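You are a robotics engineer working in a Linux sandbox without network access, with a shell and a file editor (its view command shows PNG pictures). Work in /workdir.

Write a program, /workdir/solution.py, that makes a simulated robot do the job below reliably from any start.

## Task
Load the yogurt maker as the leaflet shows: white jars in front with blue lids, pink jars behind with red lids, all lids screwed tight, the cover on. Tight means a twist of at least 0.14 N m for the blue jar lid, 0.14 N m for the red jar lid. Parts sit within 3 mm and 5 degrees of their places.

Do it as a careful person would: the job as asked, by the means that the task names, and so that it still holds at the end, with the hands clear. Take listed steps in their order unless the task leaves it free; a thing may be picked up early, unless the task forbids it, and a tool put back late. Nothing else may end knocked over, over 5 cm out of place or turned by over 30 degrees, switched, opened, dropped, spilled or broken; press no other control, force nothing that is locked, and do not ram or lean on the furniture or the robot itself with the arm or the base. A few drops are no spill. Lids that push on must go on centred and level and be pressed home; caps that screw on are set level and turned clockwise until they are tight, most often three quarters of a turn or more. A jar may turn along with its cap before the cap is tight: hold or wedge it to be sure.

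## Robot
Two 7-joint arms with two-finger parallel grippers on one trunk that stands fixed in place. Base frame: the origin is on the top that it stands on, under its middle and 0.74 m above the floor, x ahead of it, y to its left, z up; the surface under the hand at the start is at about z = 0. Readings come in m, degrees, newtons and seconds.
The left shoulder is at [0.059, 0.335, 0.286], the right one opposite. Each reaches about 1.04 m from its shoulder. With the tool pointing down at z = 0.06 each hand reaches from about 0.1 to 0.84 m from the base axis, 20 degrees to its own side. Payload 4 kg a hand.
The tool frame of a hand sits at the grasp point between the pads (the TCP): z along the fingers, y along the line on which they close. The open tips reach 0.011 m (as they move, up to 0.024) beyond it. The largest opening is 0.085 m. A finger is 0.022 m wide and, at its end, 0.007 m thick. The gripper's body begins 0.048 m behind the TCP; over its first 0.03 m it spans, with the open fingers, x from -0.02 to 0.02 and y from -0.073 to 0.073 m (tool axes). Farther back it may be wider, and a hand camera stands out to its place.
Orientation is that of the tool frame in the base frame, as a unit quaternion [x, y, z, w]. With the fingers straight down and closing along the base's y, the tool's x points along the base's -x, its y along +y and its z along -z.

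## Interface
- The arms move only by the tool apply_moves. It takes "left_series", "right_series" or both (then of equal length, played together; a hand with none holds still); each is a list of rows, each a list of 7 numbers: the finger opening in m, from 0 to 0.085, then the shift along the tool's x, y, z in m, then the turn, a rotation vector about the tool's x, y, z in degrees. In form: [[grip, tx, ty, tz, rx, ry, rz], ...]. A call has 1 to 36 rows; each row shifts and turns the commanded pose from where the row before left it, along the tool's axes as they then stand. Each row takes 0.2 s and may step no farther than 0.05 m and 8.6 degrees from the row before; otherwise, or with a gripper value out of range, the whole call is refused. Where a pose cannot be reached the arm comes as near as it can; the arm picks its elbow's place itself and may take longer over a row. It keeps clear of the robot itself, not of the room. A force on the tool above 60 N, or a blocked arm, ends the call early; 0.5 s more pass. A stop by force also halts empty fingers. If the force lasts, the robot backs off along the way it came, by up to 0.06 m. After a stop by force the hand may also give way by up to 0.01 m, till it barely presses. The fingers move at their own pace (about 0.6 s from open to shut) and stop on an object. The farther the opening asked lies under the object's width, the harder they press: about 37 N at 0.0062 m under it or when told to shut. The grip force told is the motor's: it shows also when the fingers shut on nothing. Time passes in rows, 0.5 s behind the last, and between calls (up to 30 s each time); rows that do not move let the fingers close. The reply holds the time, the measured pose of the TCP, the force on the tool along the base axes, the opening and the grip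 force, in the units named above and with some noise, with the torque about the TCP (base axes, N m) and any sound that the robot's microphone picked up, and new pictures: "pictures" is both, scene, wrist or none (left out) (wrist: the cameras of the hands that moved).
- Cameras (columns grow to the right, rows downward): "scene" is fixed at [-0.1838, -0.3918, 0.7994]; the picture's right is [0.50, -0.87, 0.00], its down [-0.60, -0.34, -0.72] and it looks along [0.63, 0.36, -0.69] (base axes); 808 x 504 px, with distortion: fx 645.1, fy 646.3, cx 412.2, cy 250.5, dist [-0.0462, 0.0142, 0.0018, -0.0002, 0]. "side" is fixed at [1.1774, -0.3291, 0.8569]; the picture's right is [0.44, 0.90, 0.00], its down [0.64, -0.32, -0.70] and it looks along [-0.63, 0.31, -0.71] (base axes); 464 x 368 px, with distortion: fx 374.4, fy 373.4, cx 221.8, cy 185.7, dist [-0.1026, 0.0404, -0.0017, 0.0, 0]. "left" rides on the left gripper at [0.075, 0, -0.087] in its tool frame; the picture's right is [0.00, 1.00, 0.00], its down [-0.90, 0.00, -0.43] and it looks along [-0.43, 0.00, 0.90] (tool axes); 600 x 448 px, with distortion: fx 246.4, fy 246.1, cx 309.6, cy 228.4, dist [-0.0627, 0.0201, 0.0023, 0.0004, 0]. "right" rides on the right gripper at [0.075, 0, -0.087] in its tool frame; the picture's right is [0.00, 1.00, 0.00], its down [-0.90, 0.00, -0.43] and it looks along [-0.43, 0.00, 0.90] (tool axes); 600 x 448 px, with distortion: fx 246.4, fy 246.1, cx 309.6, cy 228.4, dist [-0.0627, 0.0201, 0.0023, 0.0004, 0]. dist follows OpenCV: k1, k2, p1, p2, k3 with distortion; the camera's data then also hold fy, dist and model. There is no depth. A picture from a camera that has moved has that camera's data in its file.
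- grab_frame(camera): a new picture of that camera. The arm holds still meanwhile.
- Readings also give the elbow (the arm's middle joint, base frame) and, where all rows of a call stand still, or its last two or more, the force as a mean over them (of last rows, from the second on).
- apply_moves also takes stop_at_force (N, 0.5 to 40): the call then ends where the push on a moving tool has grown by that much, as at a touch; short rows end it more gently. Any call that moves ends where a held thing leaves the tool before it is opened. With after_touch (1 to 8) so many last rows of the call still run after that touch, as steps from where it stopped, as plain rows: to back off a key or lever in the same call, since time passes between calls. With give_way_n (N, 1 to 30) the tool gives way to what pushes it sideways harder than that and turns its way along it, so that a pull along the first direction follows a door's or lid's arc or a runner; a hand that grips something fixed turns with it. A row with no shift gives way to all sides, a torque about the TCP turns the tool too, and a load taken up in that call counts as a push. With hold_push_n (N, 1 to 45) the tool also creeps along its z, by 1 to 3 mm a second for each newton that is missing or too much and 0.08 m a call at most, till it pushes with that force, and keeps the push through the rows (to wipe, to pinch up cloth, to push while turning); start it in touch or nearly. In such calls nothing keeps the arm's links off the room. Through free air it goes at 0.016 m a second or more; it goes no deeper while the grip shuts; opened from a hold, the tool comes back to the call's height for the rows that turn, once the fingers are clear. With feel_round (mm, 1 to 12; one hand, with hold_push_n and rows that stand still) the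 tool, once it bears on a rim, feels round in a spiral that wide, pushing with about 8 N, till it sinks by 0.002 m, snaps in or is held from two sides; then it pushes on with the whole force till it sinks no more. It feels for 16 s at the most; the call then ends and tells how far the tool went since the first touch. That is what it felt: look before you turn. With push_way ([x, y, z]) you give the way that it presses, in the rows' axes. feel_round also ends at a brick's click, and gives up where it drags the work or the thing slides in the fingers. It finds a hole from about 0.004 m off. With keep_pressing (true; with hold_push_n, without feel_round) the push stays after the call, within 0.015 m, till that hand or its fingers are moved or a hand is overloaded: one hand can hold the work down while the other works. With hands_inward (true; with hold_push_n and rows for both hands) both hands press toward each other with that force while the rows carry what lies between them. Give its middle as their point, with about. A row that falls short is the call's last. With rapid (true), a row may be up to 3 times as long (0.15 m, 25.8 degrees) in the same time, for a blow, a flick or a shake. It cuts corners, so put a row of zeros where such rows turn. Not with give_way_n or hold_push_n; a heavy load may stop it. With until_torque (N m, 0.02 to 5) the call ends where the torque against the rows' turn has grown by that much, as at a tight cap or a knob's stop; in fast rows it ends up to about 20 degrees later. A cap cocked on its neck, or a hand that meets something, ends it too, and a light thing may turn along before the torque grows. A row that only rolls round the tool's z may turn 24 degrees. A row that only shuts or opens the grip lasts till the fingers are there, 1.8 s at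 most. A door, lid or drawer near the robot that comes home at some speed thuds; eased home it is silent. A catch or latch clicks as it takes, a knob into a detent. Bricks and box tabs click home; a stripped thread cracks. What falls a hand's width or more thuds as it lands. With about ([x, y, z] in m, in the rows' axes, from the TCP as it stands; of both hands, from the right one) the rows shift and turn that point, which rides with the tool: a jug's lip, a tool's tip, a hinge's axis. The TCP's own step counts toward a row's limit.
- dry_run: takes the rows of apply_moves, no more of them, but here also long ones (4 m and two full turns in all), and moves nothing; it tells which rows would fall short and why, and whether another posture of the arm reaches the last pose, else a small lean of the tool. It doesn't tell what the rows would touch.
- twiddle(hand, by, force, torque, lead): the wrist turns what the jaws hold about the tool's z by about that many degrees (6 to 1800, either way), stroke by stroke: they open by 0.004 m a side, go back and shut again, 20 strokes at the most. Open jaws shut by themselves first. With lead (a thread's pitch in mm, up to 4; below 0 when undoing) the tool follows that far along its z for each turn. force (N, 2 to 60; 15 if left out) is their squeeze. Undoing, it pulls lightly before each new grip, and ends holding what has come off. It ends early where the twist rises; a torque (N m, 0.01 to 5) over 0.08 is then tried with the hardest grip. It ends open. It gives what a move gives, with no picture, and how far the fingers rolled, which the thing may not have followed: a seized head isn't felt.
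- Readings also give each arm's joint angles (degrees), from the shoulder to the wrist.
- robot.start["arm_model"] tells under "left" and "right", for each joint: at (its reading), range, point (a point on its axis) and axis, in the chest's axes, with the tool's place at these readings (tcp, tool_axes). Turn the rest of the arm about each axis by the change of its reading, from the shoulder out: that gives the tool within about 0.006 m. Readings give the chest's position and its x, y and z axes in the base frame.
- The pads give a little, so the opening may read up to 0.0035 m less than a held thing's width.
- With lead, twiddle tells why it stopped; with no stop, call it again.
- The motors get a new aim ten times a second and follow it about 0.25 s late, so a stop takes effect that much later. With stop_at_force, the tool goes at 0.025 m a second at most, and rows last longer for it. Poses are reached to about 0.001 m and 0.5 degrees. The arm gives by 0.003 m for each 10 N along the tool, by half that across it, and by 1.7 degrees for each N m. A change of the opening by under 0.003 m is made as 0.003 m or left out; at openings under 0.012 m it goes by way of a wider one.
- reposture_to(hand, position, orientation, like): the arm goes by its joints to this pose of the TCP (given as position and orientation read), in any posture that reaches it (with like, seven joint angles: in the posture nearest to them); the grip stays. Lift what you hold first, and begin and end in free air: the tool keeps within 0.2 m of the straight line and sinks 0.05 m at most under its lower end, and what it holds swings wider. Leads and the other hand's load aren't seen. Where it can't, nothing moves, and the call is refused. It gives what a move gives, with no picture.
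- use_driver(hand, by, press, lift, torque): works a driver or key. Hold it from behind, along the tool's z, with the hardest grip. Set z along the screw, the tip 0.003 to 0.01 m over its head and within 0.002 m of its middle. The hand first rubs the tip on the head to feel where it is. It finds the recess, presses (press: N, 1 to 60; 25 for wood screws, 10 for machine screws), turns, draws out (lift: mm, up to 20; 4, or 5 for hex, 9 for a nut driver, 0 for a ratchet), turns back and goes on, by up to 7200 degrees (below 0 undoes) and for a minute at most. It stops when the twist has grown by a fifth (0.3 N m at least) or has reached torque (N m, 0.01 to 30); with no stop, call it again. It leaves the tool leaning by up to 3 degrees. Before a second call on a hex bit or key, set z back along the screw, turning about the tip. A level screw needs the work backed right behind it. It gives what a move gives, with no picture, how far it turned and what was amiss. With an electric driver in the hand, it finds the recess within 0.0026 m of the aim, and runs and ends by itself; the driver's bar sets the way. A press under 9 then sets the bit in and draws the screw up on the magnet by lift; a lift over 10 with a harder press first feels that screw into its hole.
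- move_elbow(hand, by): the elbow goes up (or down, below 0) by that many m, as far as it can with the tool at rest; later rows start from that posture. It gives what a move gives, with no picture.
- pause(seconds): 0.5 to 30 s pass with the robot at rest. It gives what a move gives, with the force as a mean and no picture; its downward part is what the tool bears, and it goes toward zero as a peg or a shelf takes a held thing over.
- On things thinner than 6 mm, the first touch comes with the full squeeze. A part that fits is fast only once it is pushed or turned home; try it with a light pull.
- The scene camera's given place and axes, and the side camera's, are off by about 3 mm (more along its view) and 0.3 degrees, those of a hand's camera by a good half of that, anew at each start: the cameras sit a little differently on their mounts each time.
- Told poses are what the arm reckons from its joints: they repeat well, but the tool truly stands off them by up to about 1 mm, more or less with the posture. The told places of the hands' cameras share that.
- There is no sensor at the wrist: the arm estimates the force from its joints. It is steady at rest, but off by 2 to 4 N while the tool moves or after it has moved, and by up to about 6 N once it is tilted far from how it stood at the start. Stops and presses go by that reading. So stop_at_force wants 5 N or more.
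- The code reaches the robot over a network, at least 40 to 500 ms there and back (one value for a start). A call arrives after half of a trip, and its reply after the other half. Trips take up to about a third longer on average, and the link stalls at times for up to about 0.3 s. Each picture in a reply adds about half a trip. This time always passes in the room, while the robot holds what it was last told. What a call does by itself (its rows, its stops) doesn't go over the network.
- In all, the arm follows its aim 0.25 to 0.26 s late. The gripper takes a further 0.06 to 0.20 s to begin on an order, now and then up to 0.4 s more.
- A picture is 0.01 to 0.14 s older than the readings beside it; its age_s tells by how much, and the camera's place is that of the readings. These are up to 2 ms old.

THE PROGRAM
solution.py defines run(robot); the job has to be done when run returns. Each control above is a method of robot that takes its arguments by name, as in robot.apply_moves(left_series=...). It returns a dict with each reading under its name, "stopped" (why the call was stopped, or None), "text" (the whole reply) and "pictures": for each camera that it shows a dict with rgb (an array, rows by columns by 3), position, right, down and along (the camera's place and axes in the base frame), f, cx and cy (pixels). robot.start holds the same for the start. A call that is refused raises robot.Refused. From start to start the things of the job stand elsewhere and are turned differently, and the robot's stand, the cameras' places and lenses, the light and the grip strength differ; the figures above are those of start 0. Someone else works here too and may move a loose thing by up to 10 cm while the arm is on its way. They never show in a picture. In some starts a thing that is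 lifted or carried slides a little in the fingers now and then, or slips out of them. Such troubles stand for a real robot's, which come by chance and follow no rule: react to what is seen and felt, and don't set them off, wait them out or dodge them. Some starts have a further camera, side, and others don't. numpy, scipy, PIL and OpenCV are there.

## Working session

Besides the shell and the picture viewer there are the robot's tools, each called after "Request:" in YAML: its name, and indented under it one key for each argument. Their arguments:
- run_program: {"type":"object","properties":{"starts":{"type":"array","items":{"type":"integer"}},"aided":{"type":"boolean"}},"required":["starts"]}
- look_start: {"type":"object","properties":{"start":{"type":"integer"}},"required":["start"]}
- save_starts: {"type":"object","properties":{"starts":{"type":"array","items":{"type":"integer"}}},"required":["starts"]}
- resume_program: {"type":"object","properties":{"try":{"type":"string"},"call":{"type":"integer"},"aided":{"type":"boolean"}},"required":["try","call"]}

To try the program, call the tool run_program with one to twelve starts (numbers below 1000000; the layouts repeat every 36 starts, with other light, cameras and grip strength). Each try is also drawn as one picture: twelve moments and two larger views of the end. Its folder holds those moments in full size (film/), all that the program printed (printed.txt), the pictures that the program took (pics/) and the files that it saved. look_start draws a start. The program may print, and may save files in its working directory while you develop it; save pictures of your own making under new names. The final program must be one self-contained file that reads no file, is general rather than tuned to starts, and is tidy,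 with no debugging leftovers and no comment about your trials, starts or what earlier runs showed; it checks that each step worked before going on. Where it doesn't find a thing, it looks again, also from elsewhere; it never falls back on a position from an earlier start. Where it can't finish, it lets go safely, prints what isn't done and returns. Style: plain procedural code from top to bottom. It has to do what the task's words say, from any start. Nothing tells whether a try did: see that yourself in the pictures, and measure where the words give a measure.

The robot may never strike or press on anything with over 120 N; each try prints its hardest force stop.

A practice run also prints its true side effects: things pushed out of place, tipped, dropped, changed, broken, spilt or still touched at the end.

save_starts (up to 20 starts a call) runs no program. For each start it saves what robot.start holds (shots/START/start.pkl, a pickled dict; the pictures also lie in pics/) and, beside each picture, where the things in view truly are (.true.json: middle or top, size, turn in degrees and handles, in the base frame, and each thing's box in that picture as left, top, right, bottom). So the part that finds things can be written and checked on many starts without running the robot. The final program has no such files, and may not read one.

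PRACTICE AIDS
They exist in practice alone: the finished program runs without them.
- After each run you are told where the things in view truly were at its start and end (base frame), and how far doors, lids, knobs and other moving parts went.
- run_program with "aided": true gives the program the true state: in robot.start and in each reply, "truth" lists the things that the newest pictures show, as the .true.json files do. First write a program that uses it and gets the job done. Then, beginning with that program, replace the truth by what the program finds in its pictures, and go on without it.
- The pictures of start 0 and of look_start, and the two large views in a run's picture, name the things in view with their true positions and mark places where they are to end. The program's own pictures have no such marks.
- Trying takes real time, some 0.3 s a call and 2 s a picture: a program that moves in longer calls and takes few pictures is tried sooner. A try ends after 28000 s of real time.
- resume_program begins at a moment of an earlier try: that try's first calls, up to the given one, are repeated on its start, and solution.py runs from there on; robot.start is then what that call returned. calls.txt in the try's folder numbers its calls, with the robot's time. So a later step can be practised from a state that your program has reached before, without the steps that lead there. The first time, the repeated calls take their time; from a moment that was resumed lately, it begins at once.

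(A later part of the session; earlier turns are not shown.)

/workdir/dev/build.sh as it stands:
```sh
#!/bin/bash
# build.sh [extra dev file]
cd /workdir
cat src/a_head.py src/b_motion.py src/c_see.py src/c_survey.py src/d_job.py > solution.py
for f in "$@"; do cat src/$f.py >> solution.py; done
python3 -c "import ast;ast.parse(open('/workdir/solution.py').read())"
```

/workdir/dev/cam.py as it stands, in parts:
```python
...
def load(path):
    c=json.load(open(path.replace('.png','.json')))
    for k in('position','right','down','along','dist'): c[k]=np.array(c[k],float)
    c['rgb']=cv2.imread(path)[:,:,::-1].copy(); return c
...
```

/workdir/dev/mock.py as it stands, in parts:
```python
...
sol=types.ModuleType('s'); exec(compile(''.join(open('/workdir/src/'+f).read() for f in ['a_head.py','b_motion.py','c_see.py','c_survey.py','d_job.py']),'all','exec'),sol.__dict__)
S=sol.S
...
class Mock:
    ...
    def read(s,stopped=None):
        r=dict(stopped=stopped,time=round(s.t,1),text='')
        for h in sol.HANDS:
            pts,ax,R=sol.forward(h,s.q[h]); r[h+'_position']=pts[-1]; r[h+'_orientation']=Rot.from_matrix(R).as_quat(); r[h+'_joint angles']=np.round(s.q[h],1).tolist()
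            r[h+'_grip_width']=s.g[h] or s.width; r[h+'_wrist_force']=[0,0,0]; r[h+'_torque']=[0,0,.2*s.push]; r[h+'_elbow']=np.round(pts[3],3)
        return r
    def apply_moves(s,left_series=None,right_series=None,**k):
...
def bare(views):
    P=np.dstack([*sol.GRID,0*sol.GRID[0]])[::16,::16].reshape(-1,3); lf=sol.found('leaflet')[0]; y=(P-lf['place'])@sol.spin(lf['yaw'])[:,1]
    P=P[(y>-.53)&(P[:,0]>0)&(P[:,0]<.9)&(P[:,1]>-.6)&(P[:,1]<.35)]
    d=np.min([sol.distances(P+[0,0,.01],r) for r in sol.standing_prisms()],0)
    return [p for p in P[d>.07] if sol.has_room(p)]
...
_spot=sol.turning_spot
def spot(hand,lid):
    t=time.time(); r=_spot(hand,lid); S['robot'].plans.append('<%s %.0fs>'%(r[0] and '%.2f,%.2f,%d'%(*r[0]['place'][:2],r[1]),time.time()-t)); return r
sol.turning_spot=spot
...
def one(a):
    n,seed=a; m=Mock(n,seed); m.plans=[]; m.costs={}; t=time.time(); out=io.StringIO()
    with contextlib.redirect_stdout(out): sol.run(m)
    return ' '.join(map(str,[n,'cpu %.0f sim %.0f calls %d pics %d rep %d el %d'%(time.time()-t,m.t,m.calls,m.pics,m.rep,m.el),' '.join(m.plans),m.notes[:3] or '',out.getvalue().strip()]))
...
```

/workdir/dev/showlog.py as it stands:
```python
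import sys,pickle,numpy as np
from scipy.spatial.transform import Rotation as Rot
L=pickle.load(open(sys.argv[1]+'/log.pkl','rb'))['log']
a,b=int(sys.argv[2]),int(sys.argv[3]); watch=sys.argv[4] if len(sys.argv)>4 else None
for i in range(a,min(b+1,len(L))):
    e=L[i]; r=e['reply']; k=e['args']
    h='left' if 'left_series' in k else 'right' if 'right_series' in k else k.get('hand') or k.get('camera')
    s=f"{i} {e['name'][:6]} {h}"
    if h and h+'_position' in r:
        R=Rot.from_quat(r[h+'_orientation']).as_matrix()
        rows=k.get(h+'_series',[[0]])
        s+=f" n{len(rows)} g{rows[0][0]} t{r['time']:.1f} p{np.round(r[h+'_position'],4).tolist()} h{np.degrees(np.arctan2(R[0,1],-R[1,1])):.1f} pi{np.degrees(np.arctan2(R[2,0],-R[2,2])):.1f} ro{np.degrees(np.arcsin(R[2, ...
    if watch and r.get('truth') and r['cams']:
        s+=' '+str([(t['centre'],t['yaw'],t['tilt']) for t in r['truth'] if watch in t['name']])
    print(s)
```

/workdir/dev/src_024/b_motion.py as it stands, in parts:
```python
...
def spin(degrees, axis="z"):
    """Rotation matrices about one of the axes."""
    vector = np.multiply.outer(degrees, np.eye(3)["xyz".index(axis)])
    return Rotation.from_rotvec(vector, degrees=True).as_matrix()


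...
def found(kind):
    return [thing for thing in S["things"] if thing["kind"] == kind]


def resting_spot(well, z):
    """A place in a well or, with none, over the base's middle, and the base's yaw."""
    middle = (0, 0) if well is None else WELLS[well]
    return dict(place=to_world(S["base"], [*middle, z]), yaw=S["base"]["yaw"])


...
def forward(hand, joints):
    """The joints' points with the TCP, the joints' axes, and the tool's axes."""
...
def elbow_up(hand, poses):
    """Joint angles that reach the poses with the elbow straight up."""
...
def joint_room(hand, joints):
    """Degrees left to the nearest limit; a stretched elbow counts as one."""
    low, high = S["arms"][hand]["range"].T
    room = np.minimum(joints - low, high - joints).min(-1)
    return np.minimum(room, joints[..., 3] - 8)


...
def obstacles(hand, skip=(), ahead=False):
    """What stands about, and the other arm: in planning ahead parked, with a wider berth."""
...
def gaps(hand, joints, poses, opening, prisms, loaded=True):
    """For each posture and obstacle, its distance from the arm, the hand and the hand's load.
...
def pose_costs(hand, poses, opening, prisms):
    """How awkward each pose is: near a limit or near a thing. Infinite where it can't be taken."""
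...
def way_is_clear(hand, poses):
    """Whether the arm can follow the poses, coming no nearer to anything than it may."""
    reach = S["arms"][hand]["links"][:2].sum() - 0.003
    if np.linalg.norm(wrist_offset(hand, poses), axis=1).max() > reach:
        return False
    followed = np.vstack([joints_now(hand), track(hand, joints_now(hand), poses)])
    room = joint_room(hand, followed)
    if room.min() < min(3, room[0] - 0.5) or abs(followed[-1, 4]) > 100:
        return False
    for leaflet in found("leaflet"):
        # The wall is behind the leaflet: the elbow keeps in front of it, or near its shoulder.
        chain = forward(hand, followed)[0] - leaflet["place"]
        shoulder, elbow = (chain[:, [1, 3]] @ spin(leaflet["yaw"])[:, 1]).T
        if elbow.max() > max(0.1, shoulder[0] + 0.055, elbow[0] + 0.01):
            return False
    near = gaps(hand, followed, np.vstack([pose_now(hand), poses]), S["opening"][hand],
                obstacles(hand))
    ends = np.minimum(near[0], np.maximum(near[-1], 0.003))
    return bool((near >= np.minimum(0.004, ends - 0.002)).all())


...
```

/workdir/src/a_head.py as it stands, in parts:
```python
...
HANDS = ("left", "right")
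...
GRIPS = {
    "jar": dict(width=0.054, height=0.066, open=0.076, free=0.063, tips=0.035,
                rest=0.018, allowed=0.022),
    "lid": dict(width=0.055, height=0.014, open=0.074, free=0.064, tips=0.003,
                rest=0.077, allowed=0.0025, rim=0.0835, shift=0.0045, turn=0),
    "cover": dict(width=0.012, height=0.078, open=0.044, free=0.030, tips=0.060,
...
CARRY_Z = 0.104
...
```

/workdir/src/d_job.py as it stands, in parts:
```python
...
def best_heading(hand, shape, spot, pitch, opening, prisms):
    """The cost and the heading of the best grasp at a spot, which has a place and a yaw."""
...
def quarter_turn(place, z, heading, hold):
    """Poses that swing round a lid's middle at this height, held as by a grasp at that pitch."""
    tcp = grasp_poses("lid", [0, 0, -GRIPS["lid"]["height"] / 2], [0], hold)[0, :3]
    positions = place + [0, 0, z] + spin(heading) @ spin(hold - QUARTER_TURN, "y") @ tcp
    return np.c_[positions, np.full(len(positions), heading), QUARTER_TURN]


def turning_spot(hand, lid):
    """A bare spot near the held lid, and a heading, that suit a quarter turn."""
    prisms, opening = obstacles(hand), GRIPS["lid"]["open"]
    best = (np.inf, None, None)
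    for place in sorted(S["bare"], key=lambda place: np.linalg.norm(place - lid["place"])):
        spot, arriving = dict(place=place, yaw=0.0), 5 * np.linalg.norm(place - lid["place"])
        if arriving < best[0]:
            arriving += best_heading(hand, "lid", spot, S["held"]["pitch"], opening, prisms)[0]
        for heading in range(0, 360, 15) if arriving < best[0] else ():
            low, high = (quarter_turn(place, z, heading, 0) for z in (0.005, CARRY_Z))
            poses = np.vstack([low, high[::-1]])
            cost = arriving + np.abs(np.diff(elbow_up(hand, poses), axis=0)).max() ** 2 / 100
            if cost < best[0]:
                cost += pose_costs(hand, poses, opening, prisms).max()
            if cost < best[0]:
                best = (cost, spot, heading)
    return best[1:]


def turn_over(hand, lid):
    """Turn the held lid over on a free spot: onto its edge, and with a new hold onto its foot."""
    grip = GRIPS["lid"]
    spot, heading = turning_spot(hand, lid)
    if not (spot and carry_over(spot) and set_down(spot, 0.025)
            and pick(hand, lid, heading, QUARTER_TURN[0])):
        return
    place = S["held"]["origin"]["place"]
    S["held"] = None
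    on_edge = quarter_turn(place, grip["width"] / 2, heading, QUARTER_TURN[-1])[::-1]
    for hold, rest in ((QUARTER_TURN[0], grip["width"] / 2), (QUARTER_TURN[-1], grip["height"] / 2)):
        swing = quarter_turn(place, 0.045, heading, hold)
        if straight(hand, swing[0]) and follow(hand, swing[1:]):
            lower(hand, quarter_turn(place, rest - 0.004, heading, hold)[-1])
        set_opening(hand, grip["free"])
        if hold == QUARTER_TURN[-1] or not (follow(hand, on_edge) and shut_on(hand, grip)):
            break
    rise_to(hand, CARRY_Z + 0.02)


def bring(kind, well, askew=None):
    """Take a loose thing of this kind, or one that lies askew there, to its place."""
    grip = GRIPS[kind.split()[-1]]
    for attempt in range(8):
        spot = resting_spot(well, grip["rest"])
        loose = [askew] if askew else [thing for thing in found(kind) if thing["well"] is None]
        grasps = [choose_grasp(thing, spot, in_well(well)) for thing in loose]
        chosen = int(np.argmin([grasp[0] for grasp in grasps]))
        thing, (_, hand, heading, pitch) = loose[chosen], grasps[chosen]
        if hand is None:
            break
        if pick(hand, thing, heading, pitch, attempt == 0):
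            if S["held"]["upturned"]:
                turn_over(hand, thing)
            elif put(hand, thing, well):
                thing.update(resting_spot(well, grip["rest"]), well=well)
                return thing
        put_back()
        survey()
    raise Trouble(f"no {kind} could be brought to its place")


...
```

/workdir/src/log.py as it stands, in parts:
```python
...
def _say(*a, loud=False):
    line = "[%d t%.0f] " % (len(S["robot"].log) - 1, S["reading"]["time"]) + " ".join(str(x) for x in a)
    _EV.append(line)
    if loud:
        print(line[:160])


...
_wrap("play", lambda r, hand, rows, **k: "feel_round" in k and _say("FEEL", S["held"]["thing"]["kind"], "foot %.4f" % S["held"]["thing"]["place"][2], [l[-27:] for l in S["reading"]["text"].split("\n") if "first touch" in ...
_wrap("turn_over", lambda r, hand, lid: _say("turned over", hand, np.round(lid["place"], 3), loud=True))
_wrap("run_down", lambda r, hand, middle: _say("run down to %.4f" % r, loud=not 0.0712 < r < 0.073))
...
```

```bash
cd /workdir; python3 - <<'E'
def sub(f,a,b,n=1):
    t=open(f).read(); assert t.count(a)>=1,(f,a); open(f,'w').write(t.replace(a,b) if n==0 else t.replace(a,b,n))
sub('src/b_motion.py','''def resting_spot(well, z):''','''def behind_leaflet(points):
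    """How far the points lie behind the leaflet's lower edge, toward the wall that it leans on."""
    depths = [(points - leaflet["place"]) @ spin(leaflet["yaw"])[:, 1] for leaflet in found("leaflet")]
    return sum(depths, 0 * points[..., 0])


def resting_spot(well, z):''')
t=open('src/b_motion.py').read()
a=t.index('    for leaflet in found("leaflet"):\n        # The wall'); b=t.index('    near = gaps(hand, followed')
open('src/b_motion.py','w').write(t[:a]+'''    # The elbow keeps in front of the wall, or near its shoulder.
    shoulder, elbow = behind_leaflet(forward(hand, followed)[0][:, [1, 3]]).T
    if elbow.max() > max(0.1, shoulder[0] + 0.055, elbow[0] + 0.01):
        return False
'''+t[b:])
sub('dev/mock.py','(y>-.53)&','(y>-.55)&(y<-.1)&')
E
cat > src/force.py <<'E'


# ---- development: turn the first lid of each colour upside down, so that it has to be turned back
_seen = set()
_is_upturned = is_upturned


def is_upturned(view, lid):
    first = (id(S["robot"]), lid["kind"]) not in _seen
    _seen.add((id(S["robot"]), lid["kind"]))
    return _is_upturned(view, lid) or first
E
time FLIP=1 python3 dev/mock.py 0 5 11 12 14 15 21 23 24 25 30 31 32 33 34 2>&1 | sed 's/ [lr]-\?[0-9]*:[0-9]*//g' | cut -c1-420
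```

```text
0 cpu 26 sim 1485 calls 655 pics 118 rep 14 el 10 <0.67,-0.22,105 1s> <0.72,-0.27,90 2s> <0.67,-0.22,105 2s> <0.62,-0.22,105 2s> <0.62,-0.22,105 4s> <0.67,-0.22,105 3s>  
5 cpu 30 sim 1531 calls 663 pics 118 rep 18 el 8 <0.24,-0.18,180 3s> <0.67,-0.27,90 2s> <0.72,-0.32,90 2s> <0.67,-0.27,270 2s> <0.38,-0.22,210 4s> <0.67,-0.22,105 5s>  
11 cpu 29 sim 1510 calls 662 pics 118 rep 18 el 10 <0.33,-0.18,195 2s> <0.72,-0.27,90 2s> <0.72,-0.27,90 3s> <0.38,-0.18,210 2s> <0.67,-0.27,270 4s> <0.72,-0.27,90 5s>  
12 cpu 28 sim 1509 calls 659 pics 118 rep 16 el 8 <0.38,-0.22,210 2s> <0.67,-0.22,105 2s> <0.72,-0.27,90 2s> <0.38,-0.18,210 2s> <0.67,-0.22,105 4s> <0.67,-0.22,105 5s> ['LIMIT left [ 83.  36.  67. 117. -71.  13.  36.] [0.569 0.086 0.213]'] 
14 cpu 24 sim 1499 calls 654 pics 116 rep 25 el 8 <0.48,-0.56,75 1s> <0.48,-0.56,75 2s> <None 1s> <0.52,-0.56,75 3s> <0.14,-0.18,180 3s> <0.52,-0.56,75 4s>  
15 cpu 26 sim 1485 calls 656 pics 118 rep 15 el 8 <0.67,-0.27,90 2s> <0.72,-0.27,90 2s> <0.72,-0.27,90 2s> <0.33,-0.22,225 2s> <0.67,-0.27,270 3s> <0.67,-0.22,105 4s>  
21 cpu 30 sim 1540 calls 672 pics 118 rep 25 el 10 <0.38,-0.22,210 2s> <0.67,-0.22,105 3s> <0.72,-0.27,90 3s> <0.38,-0.18,210 3s> <0.67,-0.22,105 4s> <0.72,-0.22,285 5s>  
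23 cpu 23 sim 1543 calls 674 pics 118 rep 32 el 8 <0.52,-0.56,75 1s> <0.52,-0.56,75 1s> <0.14,-0.18,180 1s> <0.52,-0.56,75 2s> <0.52,-0.56,75 4s> <0.14,-0.18,195 3s>  
24 cpu 28 sim 1508 calls 661 pics 118 rep 21 el 7 <0.33,-0.22,225 2s> <0.72,-0.32,90 2s> <0.72,-0.27,90 2s> <0.38,-0.22,210 2s> <0.67,-0.27,270 4s> <0.72,-0.22,90 5s>  
25 cpu 23 sim 1440 calls 623 pics 112 rep 30 el 8 <0.67,-0.56,60 1s> <0.67,-0.56,60 2s> <None 1s> <0.67,-0.56,60 2s> <None 3s> <None 3s>  
30 cpu 38 sim 1587 calls 682 pics 118 rep 36 el 12 <0.43,0.26,90 2s> <0.19,0.16,180 4s> <0.19,0.16,180 4s> <0.43,0.16,75 3s> <0.38,-0.03,225 4s> <0.43,0.06,315 7s>  
31 cpu 23 sim 1422 calls 619 pics 112 rep 30 el 4 <None 1s> <0.57,-0.56,75 2s> <0.57,-0.56,75 3s> <None 2s> <None 3s> <0.14,-0.18,180 3s>  
32 cpu 32 sim 1505 calls 658 pics 116 rep 29 el 12 <0.43,0.26,255 1s> <0.43,0.26,255 2s> <None 5s> <0.43,0.26,90 1s> <0.43,0.21,240 4s> <0.43,0.21,240 6s>  
33 cpu 32 sim 1555 calls 675 pics 118 rep 27 el 10 <0.38,-0.22,210 3s> <0.72,-0.22,90 3s> <0.72,-0.27,90 3s> <0.38,-0.18,210 3s> <0.67,-0.27,270 5s> <0.72,-0.22,285 5s> ['no way left [ 0.59  0.09  0.19 -4.   45.  ]->[ 0.4   0.31  0.5  -4.   25.  ]'] 
34 cpu 43 sim 1568 calls 677 pics 118 rep 35 el 10 <0.14,0.21,195 4s> <0.38,0.06,315 4s> <0.14,-0.18,180 3s> <0.38,0.06,315 4s> <0.48,0.02,225 5s> <0.38,0.06,315 9s>  
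real	3m52.829s
user	7m11.437s
sys	0m0.173s
```

```bash
cd /workdir; python3 - <<'E'
def sub(f,a,b,n=1):
    t=open(f).read(); assert t.count(a)>=1,(f,a); open(f,'w').write(t.replace(a,b) if n==0 else t.replace(a,b,n))
f='src/d_job.py'
t=open(f).read()
a=t.index('def turning_spot(hand, lid):'); b=t.index('def turn_over(hand, lid):')
new='''def turning_spot(lid):
    """A bare spot that the held lid can be brought to, with a hand and heading to turn it there."""
    holder, pitch, opening = S["held"]["hand"], S["held"]["pitch"], GRIPS["lid"]["open"]
    prisms = {hand: obstacles(hand, ahead=True) for hand in HANDS}
    best = (np.inf, None, None, None)
    for place in sorted(S["bare"], key=lambda place: np.linalg.norm(place - lid["place"])):
        spot, arriving = dict(place=place, yaw=0.0), 5 * np.linalg.norm(place - lid["place"])
        if arriving < best[0]:
            arriving += best_heading(holder, "lid", spot, pitch, opening, prisms[holder])[0]
        for heading in range(0, 360, 15) if arriving < best[0] else ():
            low, high = (quarter_turn(place, z, heading, 0) for z in (0.005, CARRY_Z))
            poses = np.vstack([low, high[::-1]])
            for hand in HANDS:
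                jerk = np.abs(np.diff(elbow_up(hand, poses), axis=0)).max()
                cost = arriving + (hand != holder) + (jerk / 10) ** 2
                if cost < best[0]:
                    cost += pose_costs(hand, poses, opening, prisms[hand]).max()
                if cost < best[0]:
                    best = (cost, spot, hand, heading)
    return best[1:]


'''
open(f,'w').write(t[:a]+new+t[b:])
sub(f,'def turn_over(hand, lid):','def turn_over(lid):')
sub(f,'spot, heading = turning_spot(hand, lid)','spot, hand, heading = turning_spot(lid)')
sub(f,'turn_over(hand, thing)','turn_over(thing)')
f='dev/mock.py'
sub(f,'def spot(hand,lid):','def spot(lid):'); sub(f,'_spot(hand,lid)','_spot(lid)'); sub(f,"'%.2f,%.2f,%d'%(*r[0]['place'][:2],r[1])","'%.2f,%.2f,%s%d'%(*r[0]['place'][:2],r[1][0],r[2])")
sub('src/log.py','lambda r, hand, lid: _say("turned over", hand, ','lambda r, lid: _say("turned over", S["working"], ')
E
dev/build.sh log force; time FLIP=1 python3 dev/mock.py 14 25 31 32 2 23 17 29 2>&1 | sed 's/ [lr]-\?[0-9]*:[0-9]*//g' | cut -c1-420
```

```text
14 cpu 26 sim 1497 calls 654 pics 116 rep 25 el 8 <0.48,-0.56,r75 1s> <0.48,-0.56,r75 2s> <None 2s> <0.52,-0.56,r75 2s> <0.14,-0.13,l195 4s> <0.52,-0.56,r75 4s>  
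25 cpu 27 sim 1440 calls 623 pics 112 rep 30 el 8 <0.67,-0.56,r60 2s> <0.67,-0.56,r60 3s> <None 2s> <0.67,-0.56,r60 3s> <None 4s> <None 4s>  
31 cpu 25 sim 1422 calls 619 pics 112 rep 30 el 4 <None 0s> <0.57,-0.56,r75 2s> <0.57,-0.56,r75 3s> <None 1s> <None 4s> <0.19,-0.18,l165 3s>  
32 cpu 43 sim 1557 calls 679 pics 118 rep 30 el 14 <0.43,0.26,l255 1s> <0.43,0.26,l255 4s> <0.38,0.21,l75 6s> <0.43,0.26,l90 2s> <0.43,0.21,l240 7s> <0.43,0.21,l240 10s>  
2 cpu 25 sim 1524 calls 670 pics 118 rep 29 el 8 <0.33,-0.51,r60 1s> <0.52,-0.56,r75 1s> <0.52,-0.56,r75 2s> <0.52,-0.56,r75 1s> <0.52,-0.56,r75 4s> <0.14,-0.13,l195 3s>  
23 cpu 27 sim 1507 calls 659 pics 116 rep 34 el 7 <0.52,-0.56,r75 1s> <0.52,-0.56,r75 1s> <None 4s> <0.52,-0.56,r75 2s> <0.52,-0.56,r75 4s> <0.14,-0.13,l195 3s>  
17 cpu 48 sim 1536 calls 665 pics 116 rep 37 el 6 <None 6s> <0.43,0.11,r345 7s> <0.43,0.11,r345 8s> <0.14,-0.13,l195 3s> <0.14,-0.13,l195 6s> <0.43,0.02,l225 7s>  
29 cpu 42 sim 1623 calls 697 pics 118 rep 43 el 10 <0.38,0.30,l255 3s> <0.33,0.06,r345 5s> <0.33,0.06,r345 5s> <0.38,0.02,r315 3s> <0.38,0.02,r315 5s> <0.38,0.02,r315 9s>  
real	2m19.980s
user	4m20.:00s
sys	0m0.166s
```

```bash
cd /workdir; cat > dev/t16.py <<'E'
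import sys,os; os.environ['FLIP']='1'; sys.path.insert(0,'/workdir/dev')
from mock import *
import mock
def spot(lid):
    r=mock._spot(lid)
    if r[0]: return r
    s=sol; P=lambda *a:print(*a,file=sys.stderr)
    holder,pitch=S['held']['hand'],S['held']['pitch']; P(holder,pitch,lid['place'],len(S['bare']), S['arms']['left']['range'].tolist())
    pr={h:s.obstacles(h,ahead=True) for h in s.HANDS}; rows={}
    for p in S['bare']:
        a=np.isfinite(s.best_heading(holder,'lid',dict(place=p,yaw=0.),pitch,.074,pr[holder])[0]); c='.' if not a else 'a'
        for h in s.HANDS:
            kin=ok=False
            for hd in range(0,360,15):
                poses=np.vstack([s.quarter_turn(p,z,hd,0) for z in(.005,.104)])
                if (s.joint_room(h,s.elbow_up(h,poses))>4).all():
                    kin=True; ok|=np.isfinite(s.pose_costs(h,poses,.074,pr[h]).max())
            c+=h[0].upper() if ok else h[0] if kin else '.'
        rows.setdefault(round(p[0],2),{})[round((p[1]+.8)/.048)]=c
    for x in sorted(rows,reverse=True): P('%.2f'%x,' '.join(rows[x].get(j,'   ') for j in range(24,3,-1)))
    sys.exit()
sol.turning_spot=spot
one((int(sys.argv[1]),0))
E
python3 dev/t16.py 25 & python3 dev/t16.py 17 2>dev/o.txt; wait; cat dev/o.txt
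```

```text
right 0 [ 0.24200024 -0.61299927  0.10400065] 35 [[-175.0, 175.0], [-126.0, 126.0], [-175.0, 175.0], [2.0, 145.0], [-175.0, 175.0], [-117.0, 117.0], [-175.0, 175.0]]
0.43                                 alr                                                
0.38     .L. .Lr                 alr                                                    
0.33     ... .Lr .Lr                                                                    
0.28     ..r ..r ..r a.r                                                                
0.24     a.r a.r a.r                                                                    
0.19         ..r a.r a.r                                                                
0.14             a.r a.r a.r alr             .l. .l. .l.                         ...    
0.09                 a.r a.r                 .l. .l.                         ... ...    
0.04                 a.r                     .l. .l.                         ...        left 0 [ 0.25700002 -0.1939942   0.10400629] 48 [[-175.0, 175.0], [-126.0, 126.0], [-175.0, 175.0], [2.0, 145.0], [-175.0, 175.0], [-117.0, 117.0], [-175.0, 175.0]]
0.86                                                                     ... ... ...    
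0.81                                                                     ... ... ...    
0.76                                                                         ... ...    
0.72                                                                             ...    
0.67                                                                             ..R    
0.62                                                                             ..R    
0.57                                                                         ..r ..R    
0.52                                                                     ..r ..R ..R    
0.48                                                                         ..R ..R    
0.43                                                                         ..R ..R    
0.38                                                                     ..R ..R ..R    
0.33                                                             ... ..R ..R ..R        
0.28                                                             ... ... ... ..R        
0.24                         alr                             a.. ... ... ...            
0.19                     ..R alr                         .l.         ...                
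0.14             ..r ..r ..R alr                     .l.                                
0.09                 ..r ..r                                                            
0.04                 ..r                                                                
```

Request:
run_program:
  starts: [12,30,14,1]
  aided: true

```text
start 12: the program ran to its end; ended at 1657 s after 799 calls; force stops 0; side effects: none; picture: runs/027_start12/film.png
truly, at the start (base frame, m): yogurt maker base middle [0.584, 0.059, 0.027], turned -5.0 degrees; white yogurt jar middle [0.396, -0.076, 0.033], turned 6.0 degrees; white yogurt jar middle [0.321, 0.093, 0.033], turned -17.0 degrees; white yogurt jar middle [0.216, -0.102, 0.033], turned -23.0 degrees; pink yogurt jar middle [0.398, 0.071, 0.033], turned -3.0 degrees; pink yogurt jar middle [0.314, -0.099, 0.033], turned -1.0 degrees; pink yogurt jar middle [0.22, -0.013, 0.033], turned -8.0 degrees; clear cover middle [0.902, 0.082, 0.039], turned 166.0 degrees; blue jar lid middle [0.488, -0.118, 0.007], turned 1.0 degrees; blue jar lid middle [0.67, -0.121, 0.007], turned 12.0 degrees; blue jar lid middle [0.823, -0.147, 0.007], turned 14.0 degrees; red jar lid middle [0.567, -0.102, 0.007], turned 19.0 degrees; red jar lid middle [0.745, -0.095, 0.007], turned 0.0 degrees; red jar lid middle [0.945, -0.073, 0.007], turned -4.0 degrees; yogurt maker leaflet middle [0.542, 0.321, 0.133], turned 2.0 degrees
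truly, at the end (base frame, m): yogurt maker base middle [0.585, 0.059, 0.027], turned -5.0 degrees; white yogurt jar middle [0.58, 0.022, 0.051], turned -177.0 degrees; white yogurt jar middle [0.657, 0.015, 0.051], turned 99.0 degrees; white yogurt jar middle [0.505, 0.03, 0.051], turned 142.0 degrees; pink yogurt jar middle [0.664, 0.091, 0.051], turned -81.0 degrees; pink yogurt jar middle [0.587, 0.097, 0.051], turned -140.0 degrees; pink yogurt jar middle [0.512, 0.105, 0.051], turned -151.0 degrees; clear cover middle [0.585, 0.059, 0.085], turned 175.0 degrees; blue jar lid middle [0.657, 0.015, 0.079], turned -9.0 degrees; blue jar lid middle [0.58, 0.022, 0.079], turned 76.0 degrees; blue jar lid middle [0.505, 0.03, 0.079], turned 103.0 degrees; red jar lid middle [0.664, 0.091, 0.079], turned -62.0 degrees; red jar lid middle [0.587, 0.097, 0.079], turned 155.0 degrees; red jar lid middle [0.512, 0.105, 0.079], turned 74.0 degrees; yogurt maker leaflet middle [0.542, 0.321, 0.133], turned 2.0 degrees
[88 t180] PICK True red lid left 240 0 0.0544 UPTURNED
[114 t234] turned over left [ 0.379 -0.226  0.104]
[132 t259] search 6 []
[139 t283] PICK True red lid left 300 0 0.0532 UPTURNED
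[161 t333] turned over left [ 0.238 -0.224  0.104]
[174 t349] search 6 []
[181 t373] PICK True red lid left 292 0 0.0548 UPTURNED
[207 t428] turned over left [ 0.38  -0.225  0.103]
[225 t455] search 6 []
[492 t1013] PICK True blue lid left 308 0 0.0548 UPTURNED
[518 t1068] turned over left [ 0.282 -0.13   0.103]
[532 t1087] search 6 []
[539 t1109] PICK True blue lid left 292 0 0.0544 UPTURNED
[565 t1166] turned over left [ 0.379 -0.176  0.103]
[583 t1192] search 6 []

start 30: the program ran to its end; ended at 1690 s after 787 calls; force stops 0; side effects: none; picture: runs/027_start30/film.png
truly, at the start (base frame, m): yogurt maker base middle [0.399, -0.27, 0.027], turned -90.0 degrees; white yogurt jar middle [0.281, -0.058, 0.033], turned 82.0 degrees; white yogurt jar middle [0.449, 0.033, 0.033], turned -55.0 degrees; white yogurt jar middle [0.191, 0.048, 0.033], turned -111.0 degrees; pink yogurt jar middle [0.443, -0.091, 0.033], turned -84.0 degrees; pink yogurt jar middle [0.347, 0.068, 0.033], turned -83.0 degrees; pink yogurt jar middle [0.476, 0.13, 0.033], turned -112.0 degrees; clear cover middle [0.42, -0.567, 0.039], turned -86.0 degrees; blue jar lid middle [0.23, -0.141, 0.007], turned -99.0 degrees; blue jar lid middle [0.244, -0.316, 0.007], turned -85.0 degrees; blue jar lid middle [0.268, -0.471, 0.007], turned -81.0 degrees; red jar lid middle [0.232, -0.221, 0.007], turned 178.0 degrees; red jar lid middle [0.255, -0.395, 0.007], turned -90.0 degrees; red jar lid middle [0.16, -0.536, 0.007], turned -60.0 degrees; yogurt maker leaflet middle [0.643, -0.151, 0.133], turned -91.0 degrees
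truly, at the end (base frame, m): yogurt maker base middle [0.4, -0.27, 0.027], turned -90.0 degrees; white yogurt jar middle [0.36, -0.193, 0.051], turned -145.0 degrees; white yogurt jar middle [0.362, -0.345, 0.051], turned -14.0 degrees; white yogurt jar middle [0.362, -0.269, 0.051], turned 13.0 degrees; pink yogurt jar middle [0.436, -0.193, 0.051], turned 7.0 degrees; pink yogurt jar middle [0.438, -0.345, 0.051], turned -20.0 degrees; pink yogurt jar middle [0.437, -0.269, 0.051], turned -23.0 degrees; clear cover middle [0.398, -0.269, 0.085], turned 90.0 degrees; blue jar lid middle [0.362, -0.345, 0.079], turned -89.0 degrees; blue jar lid middle [0.362, -0.269, 0.079], turned -46.0 degrees; blue jar lid middle [0.36, -0.193, 0.079], turned -32.0 degrees; red jar lid middle [0.438, -0.345, 0.079], turned -145.0 degrees; red jar lid middle [0.436, -0.193, 0.079], turned -60.0 degrees; red jar lid middle [0.437, -0.269, 0.079], turned 75.0 degrees
[87 t186] PICK True red lid left 315 15 0.0545 UPTURNED
[115 t258] turned over right [0.187 0.161 0.105]
[131 t284] search 6 []
[139 t310] PICK True red lid right 75 0 0.0548 UPTURNED
[166 t370] turned over right [0.281 0.113 0.104]
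[179 t389] search 6 []
[427 t913] PICK True blue lid left 300 15 0.0548 UPTURNED
[449 t961] turned over left [ 0.374 -0.033  0.104]
[461 t976] search 6 []
[468 t1000] PICK True blue lid left 315 15 0.0548 UPTURNED
[490 t1051] turned over left [ 0.136 -0.126  0.103]
[502 t1067] search 6 []
[510 t1095] PICK True blue lid left 278 15 0.0531 UPTURNED
[537 t1156] turned over left [ 0.375 -0.032  0.104]
[551 t1176] search 6 []

start 14: the program ran to its end; ended at 1700 s after 814 calls; force stops 0; side effects: none; picture: runs/027_start14/film.png
truly, at the start (base frame, m): yogurt maker base middle [0.453, -0.16, 0.027], turned -41.0 degrees; white yogurt jar middle [0.226, -0.12, 0.033], turned -54.0 degrees; white yogurt jar middle [0.26, 0.03, 0.033], turned -25.0 degrees; white yogurt jar middle [0.102, 0.052, 0.033], turned -15.0 degrees; pink yogurt jar middle [0.347, 0.0, 0.033], turned -49.0 degrees; pink yogurt jar middle [0.126, -0.136, 0.033], turned -26.0 degrees; pink yogurt jar middle [0.177, 0.113, 0.033], turned -63.0 degrees; clear cover middle [0.696, -0.377, 0.039], turned -43.0 degrees; blue jar lid middle [0.245, -0.21, 0.007], turned -40.0 degrees; blue jar lid middle [0.376, -0.332, 0.007], turned -39.0 degrees; blue jar lid middle [0.347, -0.442, 0.007], turned -15.0 degrees; red jar lid middle [0.323, -0.252, 0.007], turned -41.0 degrees; red jar lid middle [0.491, -0.422, 0.007], turned -36.0 degrees; red jar lid middle [0.61, -0.533, 0.007], turned -11.0 degrees; yogurt maker leaflet middle [0.584, 0.068, 0.133], turned -53.0 degrees
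truly, at the end (base frame, m): yogurt maker base middle [0.453, -0.16, 0.027], turned -41.0 degrees; white yogurt jar middle [0.429, -0.188, 0.051], turned 15.0 degrees; white yogurt jar middle [0.485, -0.238, 0.051], turned 50.0 degrees; white yogurt jar middle [0.37, -0.138, 0.051], turned 33.0 degrees; pink yogurt jar middle [0.477, -0.131, 0.051], turned 59.0 degrees; pink yogurt jar middle [0.421, -0.08, 0.051], turned 60.0 degrees; pink yogurt jar middle [0.535, -0.18, 0.051], turned 40.0 degrees; clear cover middle [0.451, -0.16, 0.085], turned -41.0 degrees; blue jar lid middle [0.429, -0.188, 0.079], turned -10.0 degrees; blue jar lid middle [0.485, -0.238, 0.079], turned -54.0 degrees; blue jar lid middle [0.37, -0.138, 0.079], turned 6.0 degrees; red jar lid middle [0.421, -0.08, 0.079], turned 25.0 degrees; red jar lid middle [0.477, -0.131, 0.079], turned -86.0 degrees; red jar lid middle [0.535, -0.18, 0.079], turned 21.0 degrees
[87 t190] confirm red lid False q0.00 [ 0.4906 -0.422   0.    ] err [-68.4   4.    0. ]
[88 t192] PICK False red lid right 0 0 0.0744 
[100 t207] search 6 []
[107 t229] PICK True red lid right 0 0 0.0544 UPTURNED
[133 t286] turned over right [ 0.574 -0.651  0.104]
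[146 t304] search 6 []
[153 t327] PICK True red lid right 330 0 0.0544 UPTURNED
[179 t383] turned over right [ 0.523 -0.752  0.103]
[193 t404] search 6 []
[241 t535] run down to 0.0712
[461 t971] PICK True blue lid right 15 0 0.0548 UPTURNED
[487 t1032] turned over right [ 0.571 -0.653  0.104]
[500 t1050] search 6 []
[507 t1072] PICK True blue lid right 330 0 0.0532 UPTURNED
[530 t1122] turned over right [ 0.52  -0.752  0.105]
[543 t1141] search 6 []
[551 t1165] PICK True blue lid right 315 0 0.0548 UPTURNED
[577 t1221] turned over right [ 0.521 -0.705  0.102]
[591 t1242] search 6 []
[705 t1487] run down to 0.0732

start 1: the program ran to its end; ended at 1569 s after 746 calls; force stops 0; side effects: none; picture: runs/027_start1/film.png
truly, at the start (base frame, m): yogurt maker base middle [0.54, 0.082, 0.027], turned -2.0 degrees; white yogurt jar middle [0.336, -0.062, 0.033], turned -92.0 degrees; white yogurt jar middle [0.305, 0.19, 0.033], turned 0.0 degrees; white yogurt jar middle [0.192, -0.138, 0.033], turned -8.0 degrees; pink yogurt jar middle [0.313, 0.104, 0.033], turned -16.0 degrees; pink yogurt jar middle [0.256, 0.002, 0.033], turned 4.0 degrees; pink yogurt jar middle [0.216, 0.132, 0.033], turned -18.0 degrees; clear cover middle [0.888, 0.08, 0.039], turned -3.0 degrees; blue jar lid middle [0.416, -0.117, 0.007], turned -16.0 degrees; blue jar lid middle [0.607, -0.088, 0.007], turned -26.0 degrees; blue jar lid middle [0.786, -0.163, 0.007], turned -21.0 degrees; red jar lid middle [0.52, -0.082, 0.007], turned -2.0 degrees; red jar lid middle [0.622, -0.184, 0.007], turned 31.0 degrees; red jar lid middle [0.89, -0.116, 0.007], turned -30.0 degrees; yogurt maker leaflet middle [0.557, 0.337, 0.133], turned 0.0 degrees
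truly, at the end (base frame, m): yogurt maker base middle [0.54, 0.082, 0.027], turned -2.0 degrees; white yogurt jar middle [0.615, 0.043, 0.051], turned 42.0 degrees; white yogurt jar middle [0.462, 0.046, 0.051], turned -109.0 degrees; white yogurt jar middle [0.539, 0.045, 0.051], turned 129.0 degrees; pink yogurt jar middle [0.54, 0.121, 0.051], turned 146.0 degrees; pink yogurt jar middle [0.617, 0.119, 0.051], turned 171.0 degrees; pink yogurt jar middle [0.464, 0.122, 0.051], turned 20.0 degrees; clear cover middle [0.539, 0.083, 0.085], turned -2.0 degrees; blue jar lid middle [0.615, 0.043, 0.079], turned -34.0 degrees; blue jar lid middle [0.539, 0.045, 0.079], turned 20.0 degrees; blue jar lid middle [0.462, 0.046, 0.079], turned -169.0 degrees; red jar lid middle [0.617, 0.119, 0.079], turned 160.0 degrees; red jar lid middle [0.54, 0.121, 0.079], turned 63.0 degrees; red jar lid middle [0.464, 0.122, 0.079], turned -3.0 degrees; yogurt maker leaflet middle [0.557, 0.337, 0.133], turned 0.0 degrees
[93 t198] PICK True red lid left 300 0 0.0549 UPTURNED
[115 t246] turned over left [ 0.379 -0.226  0.104]
[136 t279] search 6 []
[143 t301] PICK True red lid left 292 0 0.0541 UPTURNED
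[171 t367] turned over right [ 0.524 -0.175  0.103]
[184 t384] search 6 []
[433 t914] PICK True blue lid left 308 0 0.0549 UPTURNED
[458 t969] turned over left [ 0.378 -0.225  0.1  ]
[472 t988] search 6 []
[479 t1010] PICK True blue lid left 300 0 0.0549 UPTURNED
[505 t1068] turned over left [ 0.477 -0.177  0.104]
[519 t1087] search 6 []
[746 t1569] no travel left [ 0.4   0.31  0.5  -4.   25.  ]
```

```bash
cd /workdir; ev(){ awk -v a=$2 -v b=$3 '{n=substr($1,2)+0; if(n>=a&&n<=b) print}' runs/$1/events.txt | cut -c1-140; }; ev 027_start12 139 161; python3 dev/showlog.py runs/027_start12 150 161 | cut -c1-150;  python3 dev/showlog.py runs/027_start30 480 490 | cut -c1-150;  python3 dev/showlog.py runs/027_start14 519 530 | cut -c1-150; python3 dev/showlog.py runs/027_start1 105 115 | cut -c1-150
```

```text
[139 t283] PICK True red lid left 300 0 0.0532 UPTURNED
[143 t297] lower False foot -0.0002 0.0532 [-0.3, -0.9, 2.6]
[147 t303] confirm red lid True q0.82 [ 0.2369 -0.224   0.    ] err [0.9 1.  0. ] TILT 180
[149 t308] confirm red lid True q0.75 [ 0.2378 -0.2244  0.    ] err [1.8 0.6 0. ] TILT 180
[152 t314] PICK True red lid left 345 -35.0 0.0532 
[161 t333] turned over left [ 0.238 -0.224  0.104]
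150 apply_ left n5 g0.074 t310.3 p[0.244, -0.2256, 0.0263] h-15.0 pi-35.0 ro0.4 F[-2.9, -1.0, 2.5] T[0.22, -0.69, 0.01] w0.0744 {'stop_at_force': 6} 
151 apply_ left n2 g0.0 t312.2 p[0.244, -0.2254, 0.0264] h-15.0 pi-34.8 ro-0.1 F[-2.9, -1.3, 1.5] T[0.37, -0.57, -0.05] w0.0532  
152 apply_ left n6 g0.0 t314.0 p[0.2437, -0.2254, 0.1308] h-15.0 pi-34.8 ro-0.1 F[-2.4, 0.3, 0.7] T[0.25, -0.52, -0.04] w0.0532  
153 apply_ left n3 g0.0 t315.2 p[0.2433, -0.226, 0.0646] h-14.9 pi-35.2 ro0.3 F[-1.8, -0.6, 1.5] T[0.36, -0.39, 0.02] w0.0532  
154 apply_ left n12 g0.0 t320.0 p[0.2197, -0.2199, 0.0508] h-15.3 pi54.8 ro-0.0 F[0.7, 0.8, 2.3] T[0.14, 0.28, 0.27] w0.0532  
155 apply_ left n6 g0.0 t321.9 p[0.2196, -0.2197, 0.0355] h-15.2 pi54.6 ro0.1 F[1.4, 2.1, 4.4] T[0.05, 0.35, 0.01] w0.0532 {'stop_at_force': 6} stoppe
156 apply_ left n2 g0.0 t323.0 p[0.2193, -0.2194, 0.0352] h-15.1 pi55.2 ro0.1 F[-1.3, 0.4, 3.9] T[0.25, 0.02, 0.31] w0.0532 {'stop_at_force': 6} stopp
157 apply_ left n2 g0.064 t324.5 p[0.2193, -0.2194, 0.0351] h-15.1 pi55.2 ro0.1 F[-1.1, 0.2, 2.9] T[0.25, 0.04, 0.3] w0.0644  
158 apply_ left n13 g0.064 t327.8 p[0.2546, -0.2289, 0.0356] h-14.8 pi-35.3 ro0.0 F[-2.0, -1.7, 0.4] T[0.41, -0.49, -0.08] w0.0644  
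159 apply_ left n2 g0.0 t329.4 p[0.2546, -0.2291, 0.0357] h-14.8 pi-35.2 ro0.1 F[-1.3, -2.6, 0.5] T[0.48, -0.34, -0.15] w0.0  
160 apply_ left n2 g0.074 t331.0 p[0.2547, -0.2292, 0.0357] h-14.8 pi-35.2 ro0.1 F[-1.4, -2.6, 0.6] T[0.48, -0.36, -0.15] w0.074  
161 apply_ left n5 g0.074 t332.6 p[0.254, -0.2293, 0.1248] h-14.8 pi-35.1 ro0.1 F[-3.5, -0.5, 1.2] T[0.23, -0.72, -0.03] w0.074  
480 apply_ left n2 g0.0 t1032.7 p[0.1317, -0.1282, 0.0272] h-164.7 pi-34.9 ro0.0 F[0.2, 0.3, -2.0] T[-0.04, -0.13, 0.1] w0.0539  
481 apply_ left n6 g0.0 t1034.6 p[0.131, -0.1274, 0.1298] h-164.7 pi-34.9 ro0.0 F[0.2, -1.1, -2.6] T[0.13, -0.07, 0.1] w0.0539  
482 apply_ left n3 g0.0 t1036.0 p[0.131, -0.1294, 0.064] h-165.1 pi-35.3 ro-0.3 F[0.1, -0.5, -2.4] T[0.07, -0.14, 0.23] w0.0539  
483 apply_ left n12 g0.0 t1039.0 p[0.1548, -0.1231, 0.051] h-165.2 pi55.2 ro-0.0 F[1.4, -0.3, 3.3] T[-0.15, -0.04, -0.07] w0.0539  
484 apply_ left n6 g0.0 t1040.7 p[0.1544, -0.1224, 0.0373] h-165.3 pi55.0 ro0.0 F[2.4, -1.9, 2.6] T[0.04, 0.21, -0.17] w0.0539 {'stop_at_force': 6} st
485 apply_ left n3 g0.0 t1041.9 p[0.1546, -0.1226, 0.037] h-165.3 pi55.0 ro0.0 F[1.2, -2.4, 2.1] T[0.08, 0.09, -0.26] w0.0536 {'stop_at_force': 6} sto
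486 apply_ left n2 g0.064 t1043.2 p[0.1547, -0.1225, 0.037] h-165.3 pi55.0 ro0.0 F[1.3, -2.4, 2.1] T[0.08, 0.1, -0.28] w0.0647  
487 apply_ left n13 g0.064 t1046.4 p[0.1204, -0.1337, 0.0364] h-164.5 pi-35.0 ro-0.3 F[0.8, -0.2, -2.8] T[-0.03, -0.18, 0.2] w0.0647  
488 apply_ left n2 g0.0 t1048.0 p[0.1199, -0.1326, 0.0365] h-164.8 pi-35.0 ro-0.2 F[1.4, -1.4, -3.0] T[0.11, -0.16, 0.16] w0.0  
489 apply_ left n2 g0.074 t1049.7 p[0.1199, -0.1326, 0.0364] h-164.8 pi-35.0 ro-0.2 F[1.3, -1.3, -3.2] T[0.1, -0.16, 0.15] w0.0748  
490 apply_ left n5 g0.074 t1051.3 p[0.1195, -0.1334, 0.1243] h-164.9 pi-35.1 ro0.0 F[1.6, 0.1, -5.1] T[-0.02, -0.06, 0.14] w0.0748  
519 apply_ right n5 g0.074 t1101.3 p[0.5164, -0.7562, 0.0254] h-135.0 pi-35.0 ro0.1 F[2.9, -0.3, -0.5] T[0.2, 0.48, 0.4] w0.0744 {'stop_at_force': 6} 
520 apply_ right n2 g0.0 t1103.2 p[0.5164, -0.7565, 0.0256] h-135.0 pi-35.0 ro0.1 F[1.7, -0.2, 0.4] T[0.12, 0.36, 0.35] w0.0532  
521 apply_ right n6 g0.0 t1105.0 p[0.516, -0.7558, 0.1303] h-135.1 pi-35.0 ro0.0 F[1.5, -2.0, -1.5] T[0.49, 0.07, 0.28] w0.0532  
522 apply_ right n3 g0.0 t1106.2 p[0.5168, -0.757, 0.0641] h-135.1 pi-35.1 ro-0.0 F[2.2, -0.6, 0.4] T[0.22, 0.35, 0.32] w0.0532  
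523 apply_ right n12 g0.0 t1109.4 p[0.5344, -0.7386, 0.0514] h-135.0 pi55.0 ro-0.3 F[0.3, 1.9, 0.0] T[0.09, -0.29, 0.11] w0.0532  
524 apply_ right n6 g0.0 t1111.3 p[0.5337, -0.739, 0.0371] h-135.2 pi55.0 ro-0.3 F[-1.4, 3.4, 1.6] T[0.24, -0.46, 0.56] w0.0532 {'stop_at_force': 6} s
525 apply_ right n2 g0.0 t1112.4 p[0.534, -0.739, 0.0372] h-135.0 pi54.9 ro-0.1 F[-1.8, 1.8, 0.1] T[-0.02, -0.27, 0.37] w0.0532 {'stop_at_force': 6} s
526 apply_ right n2 g0.064 t1113.6 p[0.5344, -0.7396, 0.037] h-135.0 pi55.1 ro0.2 F[-0.7, 2.4, 0.0] T[0.03, -0.27, 0.36] w0.064  
527 apply_ right n13 g0.064 t1117.0 p[0.5086, -0.7648, 0.0359] h-134.9 pi-35.3 ro0.1 F[1.9, -2.0, -0.6] T[0.52, 0.29, 0.28] w0.064  
528 apply_ right n2 g0.0 t1119.2 p[0.5086, -0.7645, 0.0355] h-135.0 pi-35.3 ro0.1 F[1.0, -1.7, -2.4] T[0.64, 0.0, 0.2] w0.0  
529 apply_ right n2 g0.074 t1120.8 p[0.5087, -0.7646, 0.0355] h-134.9 pi-35.3 ro0.2 F[1.1, -1.7, -2.4] T[0.63, -0.01, 0.2] w0.074  
530 apply_ right n5 g0.074 t1122.4 p[0.5077, -0.7637, 0.1231] h-135.0 pi-35.0 ro-0.4 F[2.9, -2.4, -2.5] T[0.51, 0.36, 0.36] w0.074  
105 apply_ left n2 g0.0 t226.6 p[0.3738, -0.2295, 0.0263] h-135.1 pi-35.3 ro0.0 F[0.3, 2.9, -1.9] T[-0.09, -0.05, 0.03] w0.0543  
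106 apply_ left n6 g0.0 t228.7 p[0.3747, -0.2296, 0.13] h-135.1 pi-35.3 ro0.0 F[0.3, 3.2, -3.5] T[0.05, 0.03, 0.08] w0.0543  
107 apply_ left n3 g0.0 t229.9 p[0.3741, -0.2295, 0.0635] h-134.9 pi-34.8 ro-0.1 F[0.0, 2.8, -3.9] T[-0.08, -0.23, 0.19] w0.0543  
108 apply_ left n12 g0.0 t233.1 p[0.3924, -0.2125, 0.0507] h-135.0 pi55.2 ro0.0 F[-1.1, -0.8, -0.4] T[0.04, 0.16, -0.35] w0.0543  
109 apply_ left n6 g0.0 t235.1 p[0.3917, -0.2127, 0.0352] h-135.1 pi55.1 ro0.1 F[-3.1, 0.4, -1.1] T[-0.43, -0.05, -0.25] w0.0543 {'stop_at_force': 6} 
110 apply_ left n2 g0.0 t236.3 p[0.3917, -0.2125, 0.0352] h-135.1 pi55.1 ro0.1 F[-3.7, -0.1, -2.0] T[-0.42, -0.01, -0.23] w0.0543 {'stop_at_force': 6}
111 apply_ left n2 g0.064 t237.5 p[0.3917, -0.2125, 0.035] h-135.1 pi55.1 ro0.1 F[-3.4, -0.3, -2.6] T[-0.42, -0.03, -0.22] w0.0645  
112 apply_ left n13 g0.064 t240.8 p[0.3673, -0.2391, 0.0374] h-134.8 pi-35.1 ro-0.1 F[1.6, 3.8, -1.2] T[-0.41, 0.15, 0.09] w0.0645  
113 apply_ left n2 g0.0 t242.4 p[0.366, -0.2385, 0.0358] h-135.0 pi-35.3 ro-0.3 F[-1.7, 2.5, -2.1] T[-0.03, -0.34, -0.02] w0.0  
114 apply_ left n2 g0.074 t244.0 p[0.366, -0.2385, 0.0358] h-135.0 pi-35.3 ro-0.3 F[-1.8, 2.5, -2.1] T[-0.02, -0.35, -0.02] w0.0749  
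115 apply_ left n5 g0.074 t246.4 p[0.3664, -0.2381, 0.1232] h-135.0 pi-35.5 ro0.1 F[-0.8, 4.5, -2.8] T[-0.3, -0.19, -0.08] w0.0749  
```

```bash
cd /workdir; sed -n 155,162p runs/027_start12/calls.txt | cut -c1-200; python3 - <<'E'
import pickle
L=pickle.load(open('/workdir/runs/027_start12/log.pkl','rb'))['log']
calls=[L[i]['args'] for i in (157,158,159)]
open('/workdir/solution.py','w').write('''
CALLS=%r
def run(robot):
    def show():
        print([(t["centre"],t["tilt"]) for t in robot.grab_frame(camera="left")["truth"] if "red" in t["name"] and t["centre"][0]<.3])
    show()
    for c in CALLS:
        robot.apply_moves(**c); show()
'''%calls)
E
```

```text
155 321.9 s apply_moves
156 323.0 s apply_moves
157 324.5 s apply_moves
158 327.8 s apply_moves
159 329.4 s apply_moves
160 331.0 s apply_moves
161 332.6 s apply_moves
162 334.6 s move_elbow
```

Request:
resume_program:
  try: "027_start12"
  call: 156
  aided: true

```text
start 12: the program ran to its end; ended at 330 s after 7 calls; force stops 0; side effects: none; picture: runs/028_start12/film.png
truly, at the start (base frame, m): yogurt maker base middle [0.584, 0.059, 0.027], turned -5.0 degrees; white yogurt jar middle [0.396, -0.076, 0.033], turned 6.0 degrees; white yogurt jar middle [0.321, 0.093, 0.033], turned -17.0 degrees; white yogurt jar middle [0.216, -0.102, 0.033], turned -23.0 degrees; pink yogurt jar middle [0.398, 0.071, 0.033], turned -3.0 degrees; pink yogurt jar middle [0.314, -0.099, 0.033], turned -1.0 degrees; pink yogurt jar middle [0.22, -0.013, 0.033], turned -8.0 degrees; clear cover middle [0.902, 0.082, 0.039], turned 166.0 degrees; blue jar lid middle [0.488, -0.118, 0.007], turned 1.0 degrees; blue jar lid middle [0.67, -0.121, 0.007], turned 12.0 degrees; blue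 jar lid middle [0.823, -0.147, 0.007], turned 14.0 degrees; red jar lid middle [0.567, -0.102, 0.007], turned 19.0 degrees; red jar lid middle [0.745, -0.095, 0.007], turned 0.0 degrees; red jar lid middle [0.945, -0.073, 0.007], turned -4.0 degrees; yogurt maker leaflet middle [0.542, 0.321, 0.133], turned 2.0 degrees
truly, at the end (base frame, m): yogurt maker base middle [0.584, 0.059, 0.027], turned -5.0 degrees; white yogurt jar middle [0.396, -0.076, 0.033], turned 6.0 degrees; white yogurt jar middle [0.321, 0.093, 0.033], turned -17.0 degrees; white yogurt jar middle [0.216, -0.102, 0.033], turned -23.0 degrees; pink yogurt jar middle [0.664, 0.091, 0.051], turned 12.0 degrees; pink yogurt jar middle [0.589, 0.097, 0.051], turned 16.0 degrees; pink yogurt jar middle [0.513, 0.105, 0.051], turned 53.0 degrees; clear cover middle [0.902, 0.082, 0.039], turned 166.0 degrees; blue jar lid middle [0.488, -0.118, 0.007], turned 1.0 degrees; blue jar lid middle [0.67, -0.121, 0.007], turned 12.0 degrees; blue jar lid middle [0.823, -0.147, 0.007], turned 14.0 degrees; red jar lid middle [0.279, -0.238, 0.007], turned 157.0 degrees; red jar lid middle [0.745, -0.095, 0.007], turned 0.0 degrees; red jar lid middle [0.945, -0.073, 0.007], turned -4.0 degrees
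[([0.238, -0.225, 0.027], 90)]
[([0.274, -0.23, 0.007], 180)]
[([0.274, -0.23, 0.007], 180)]
[([0.279, -0.238, 0.007], 180)]
```

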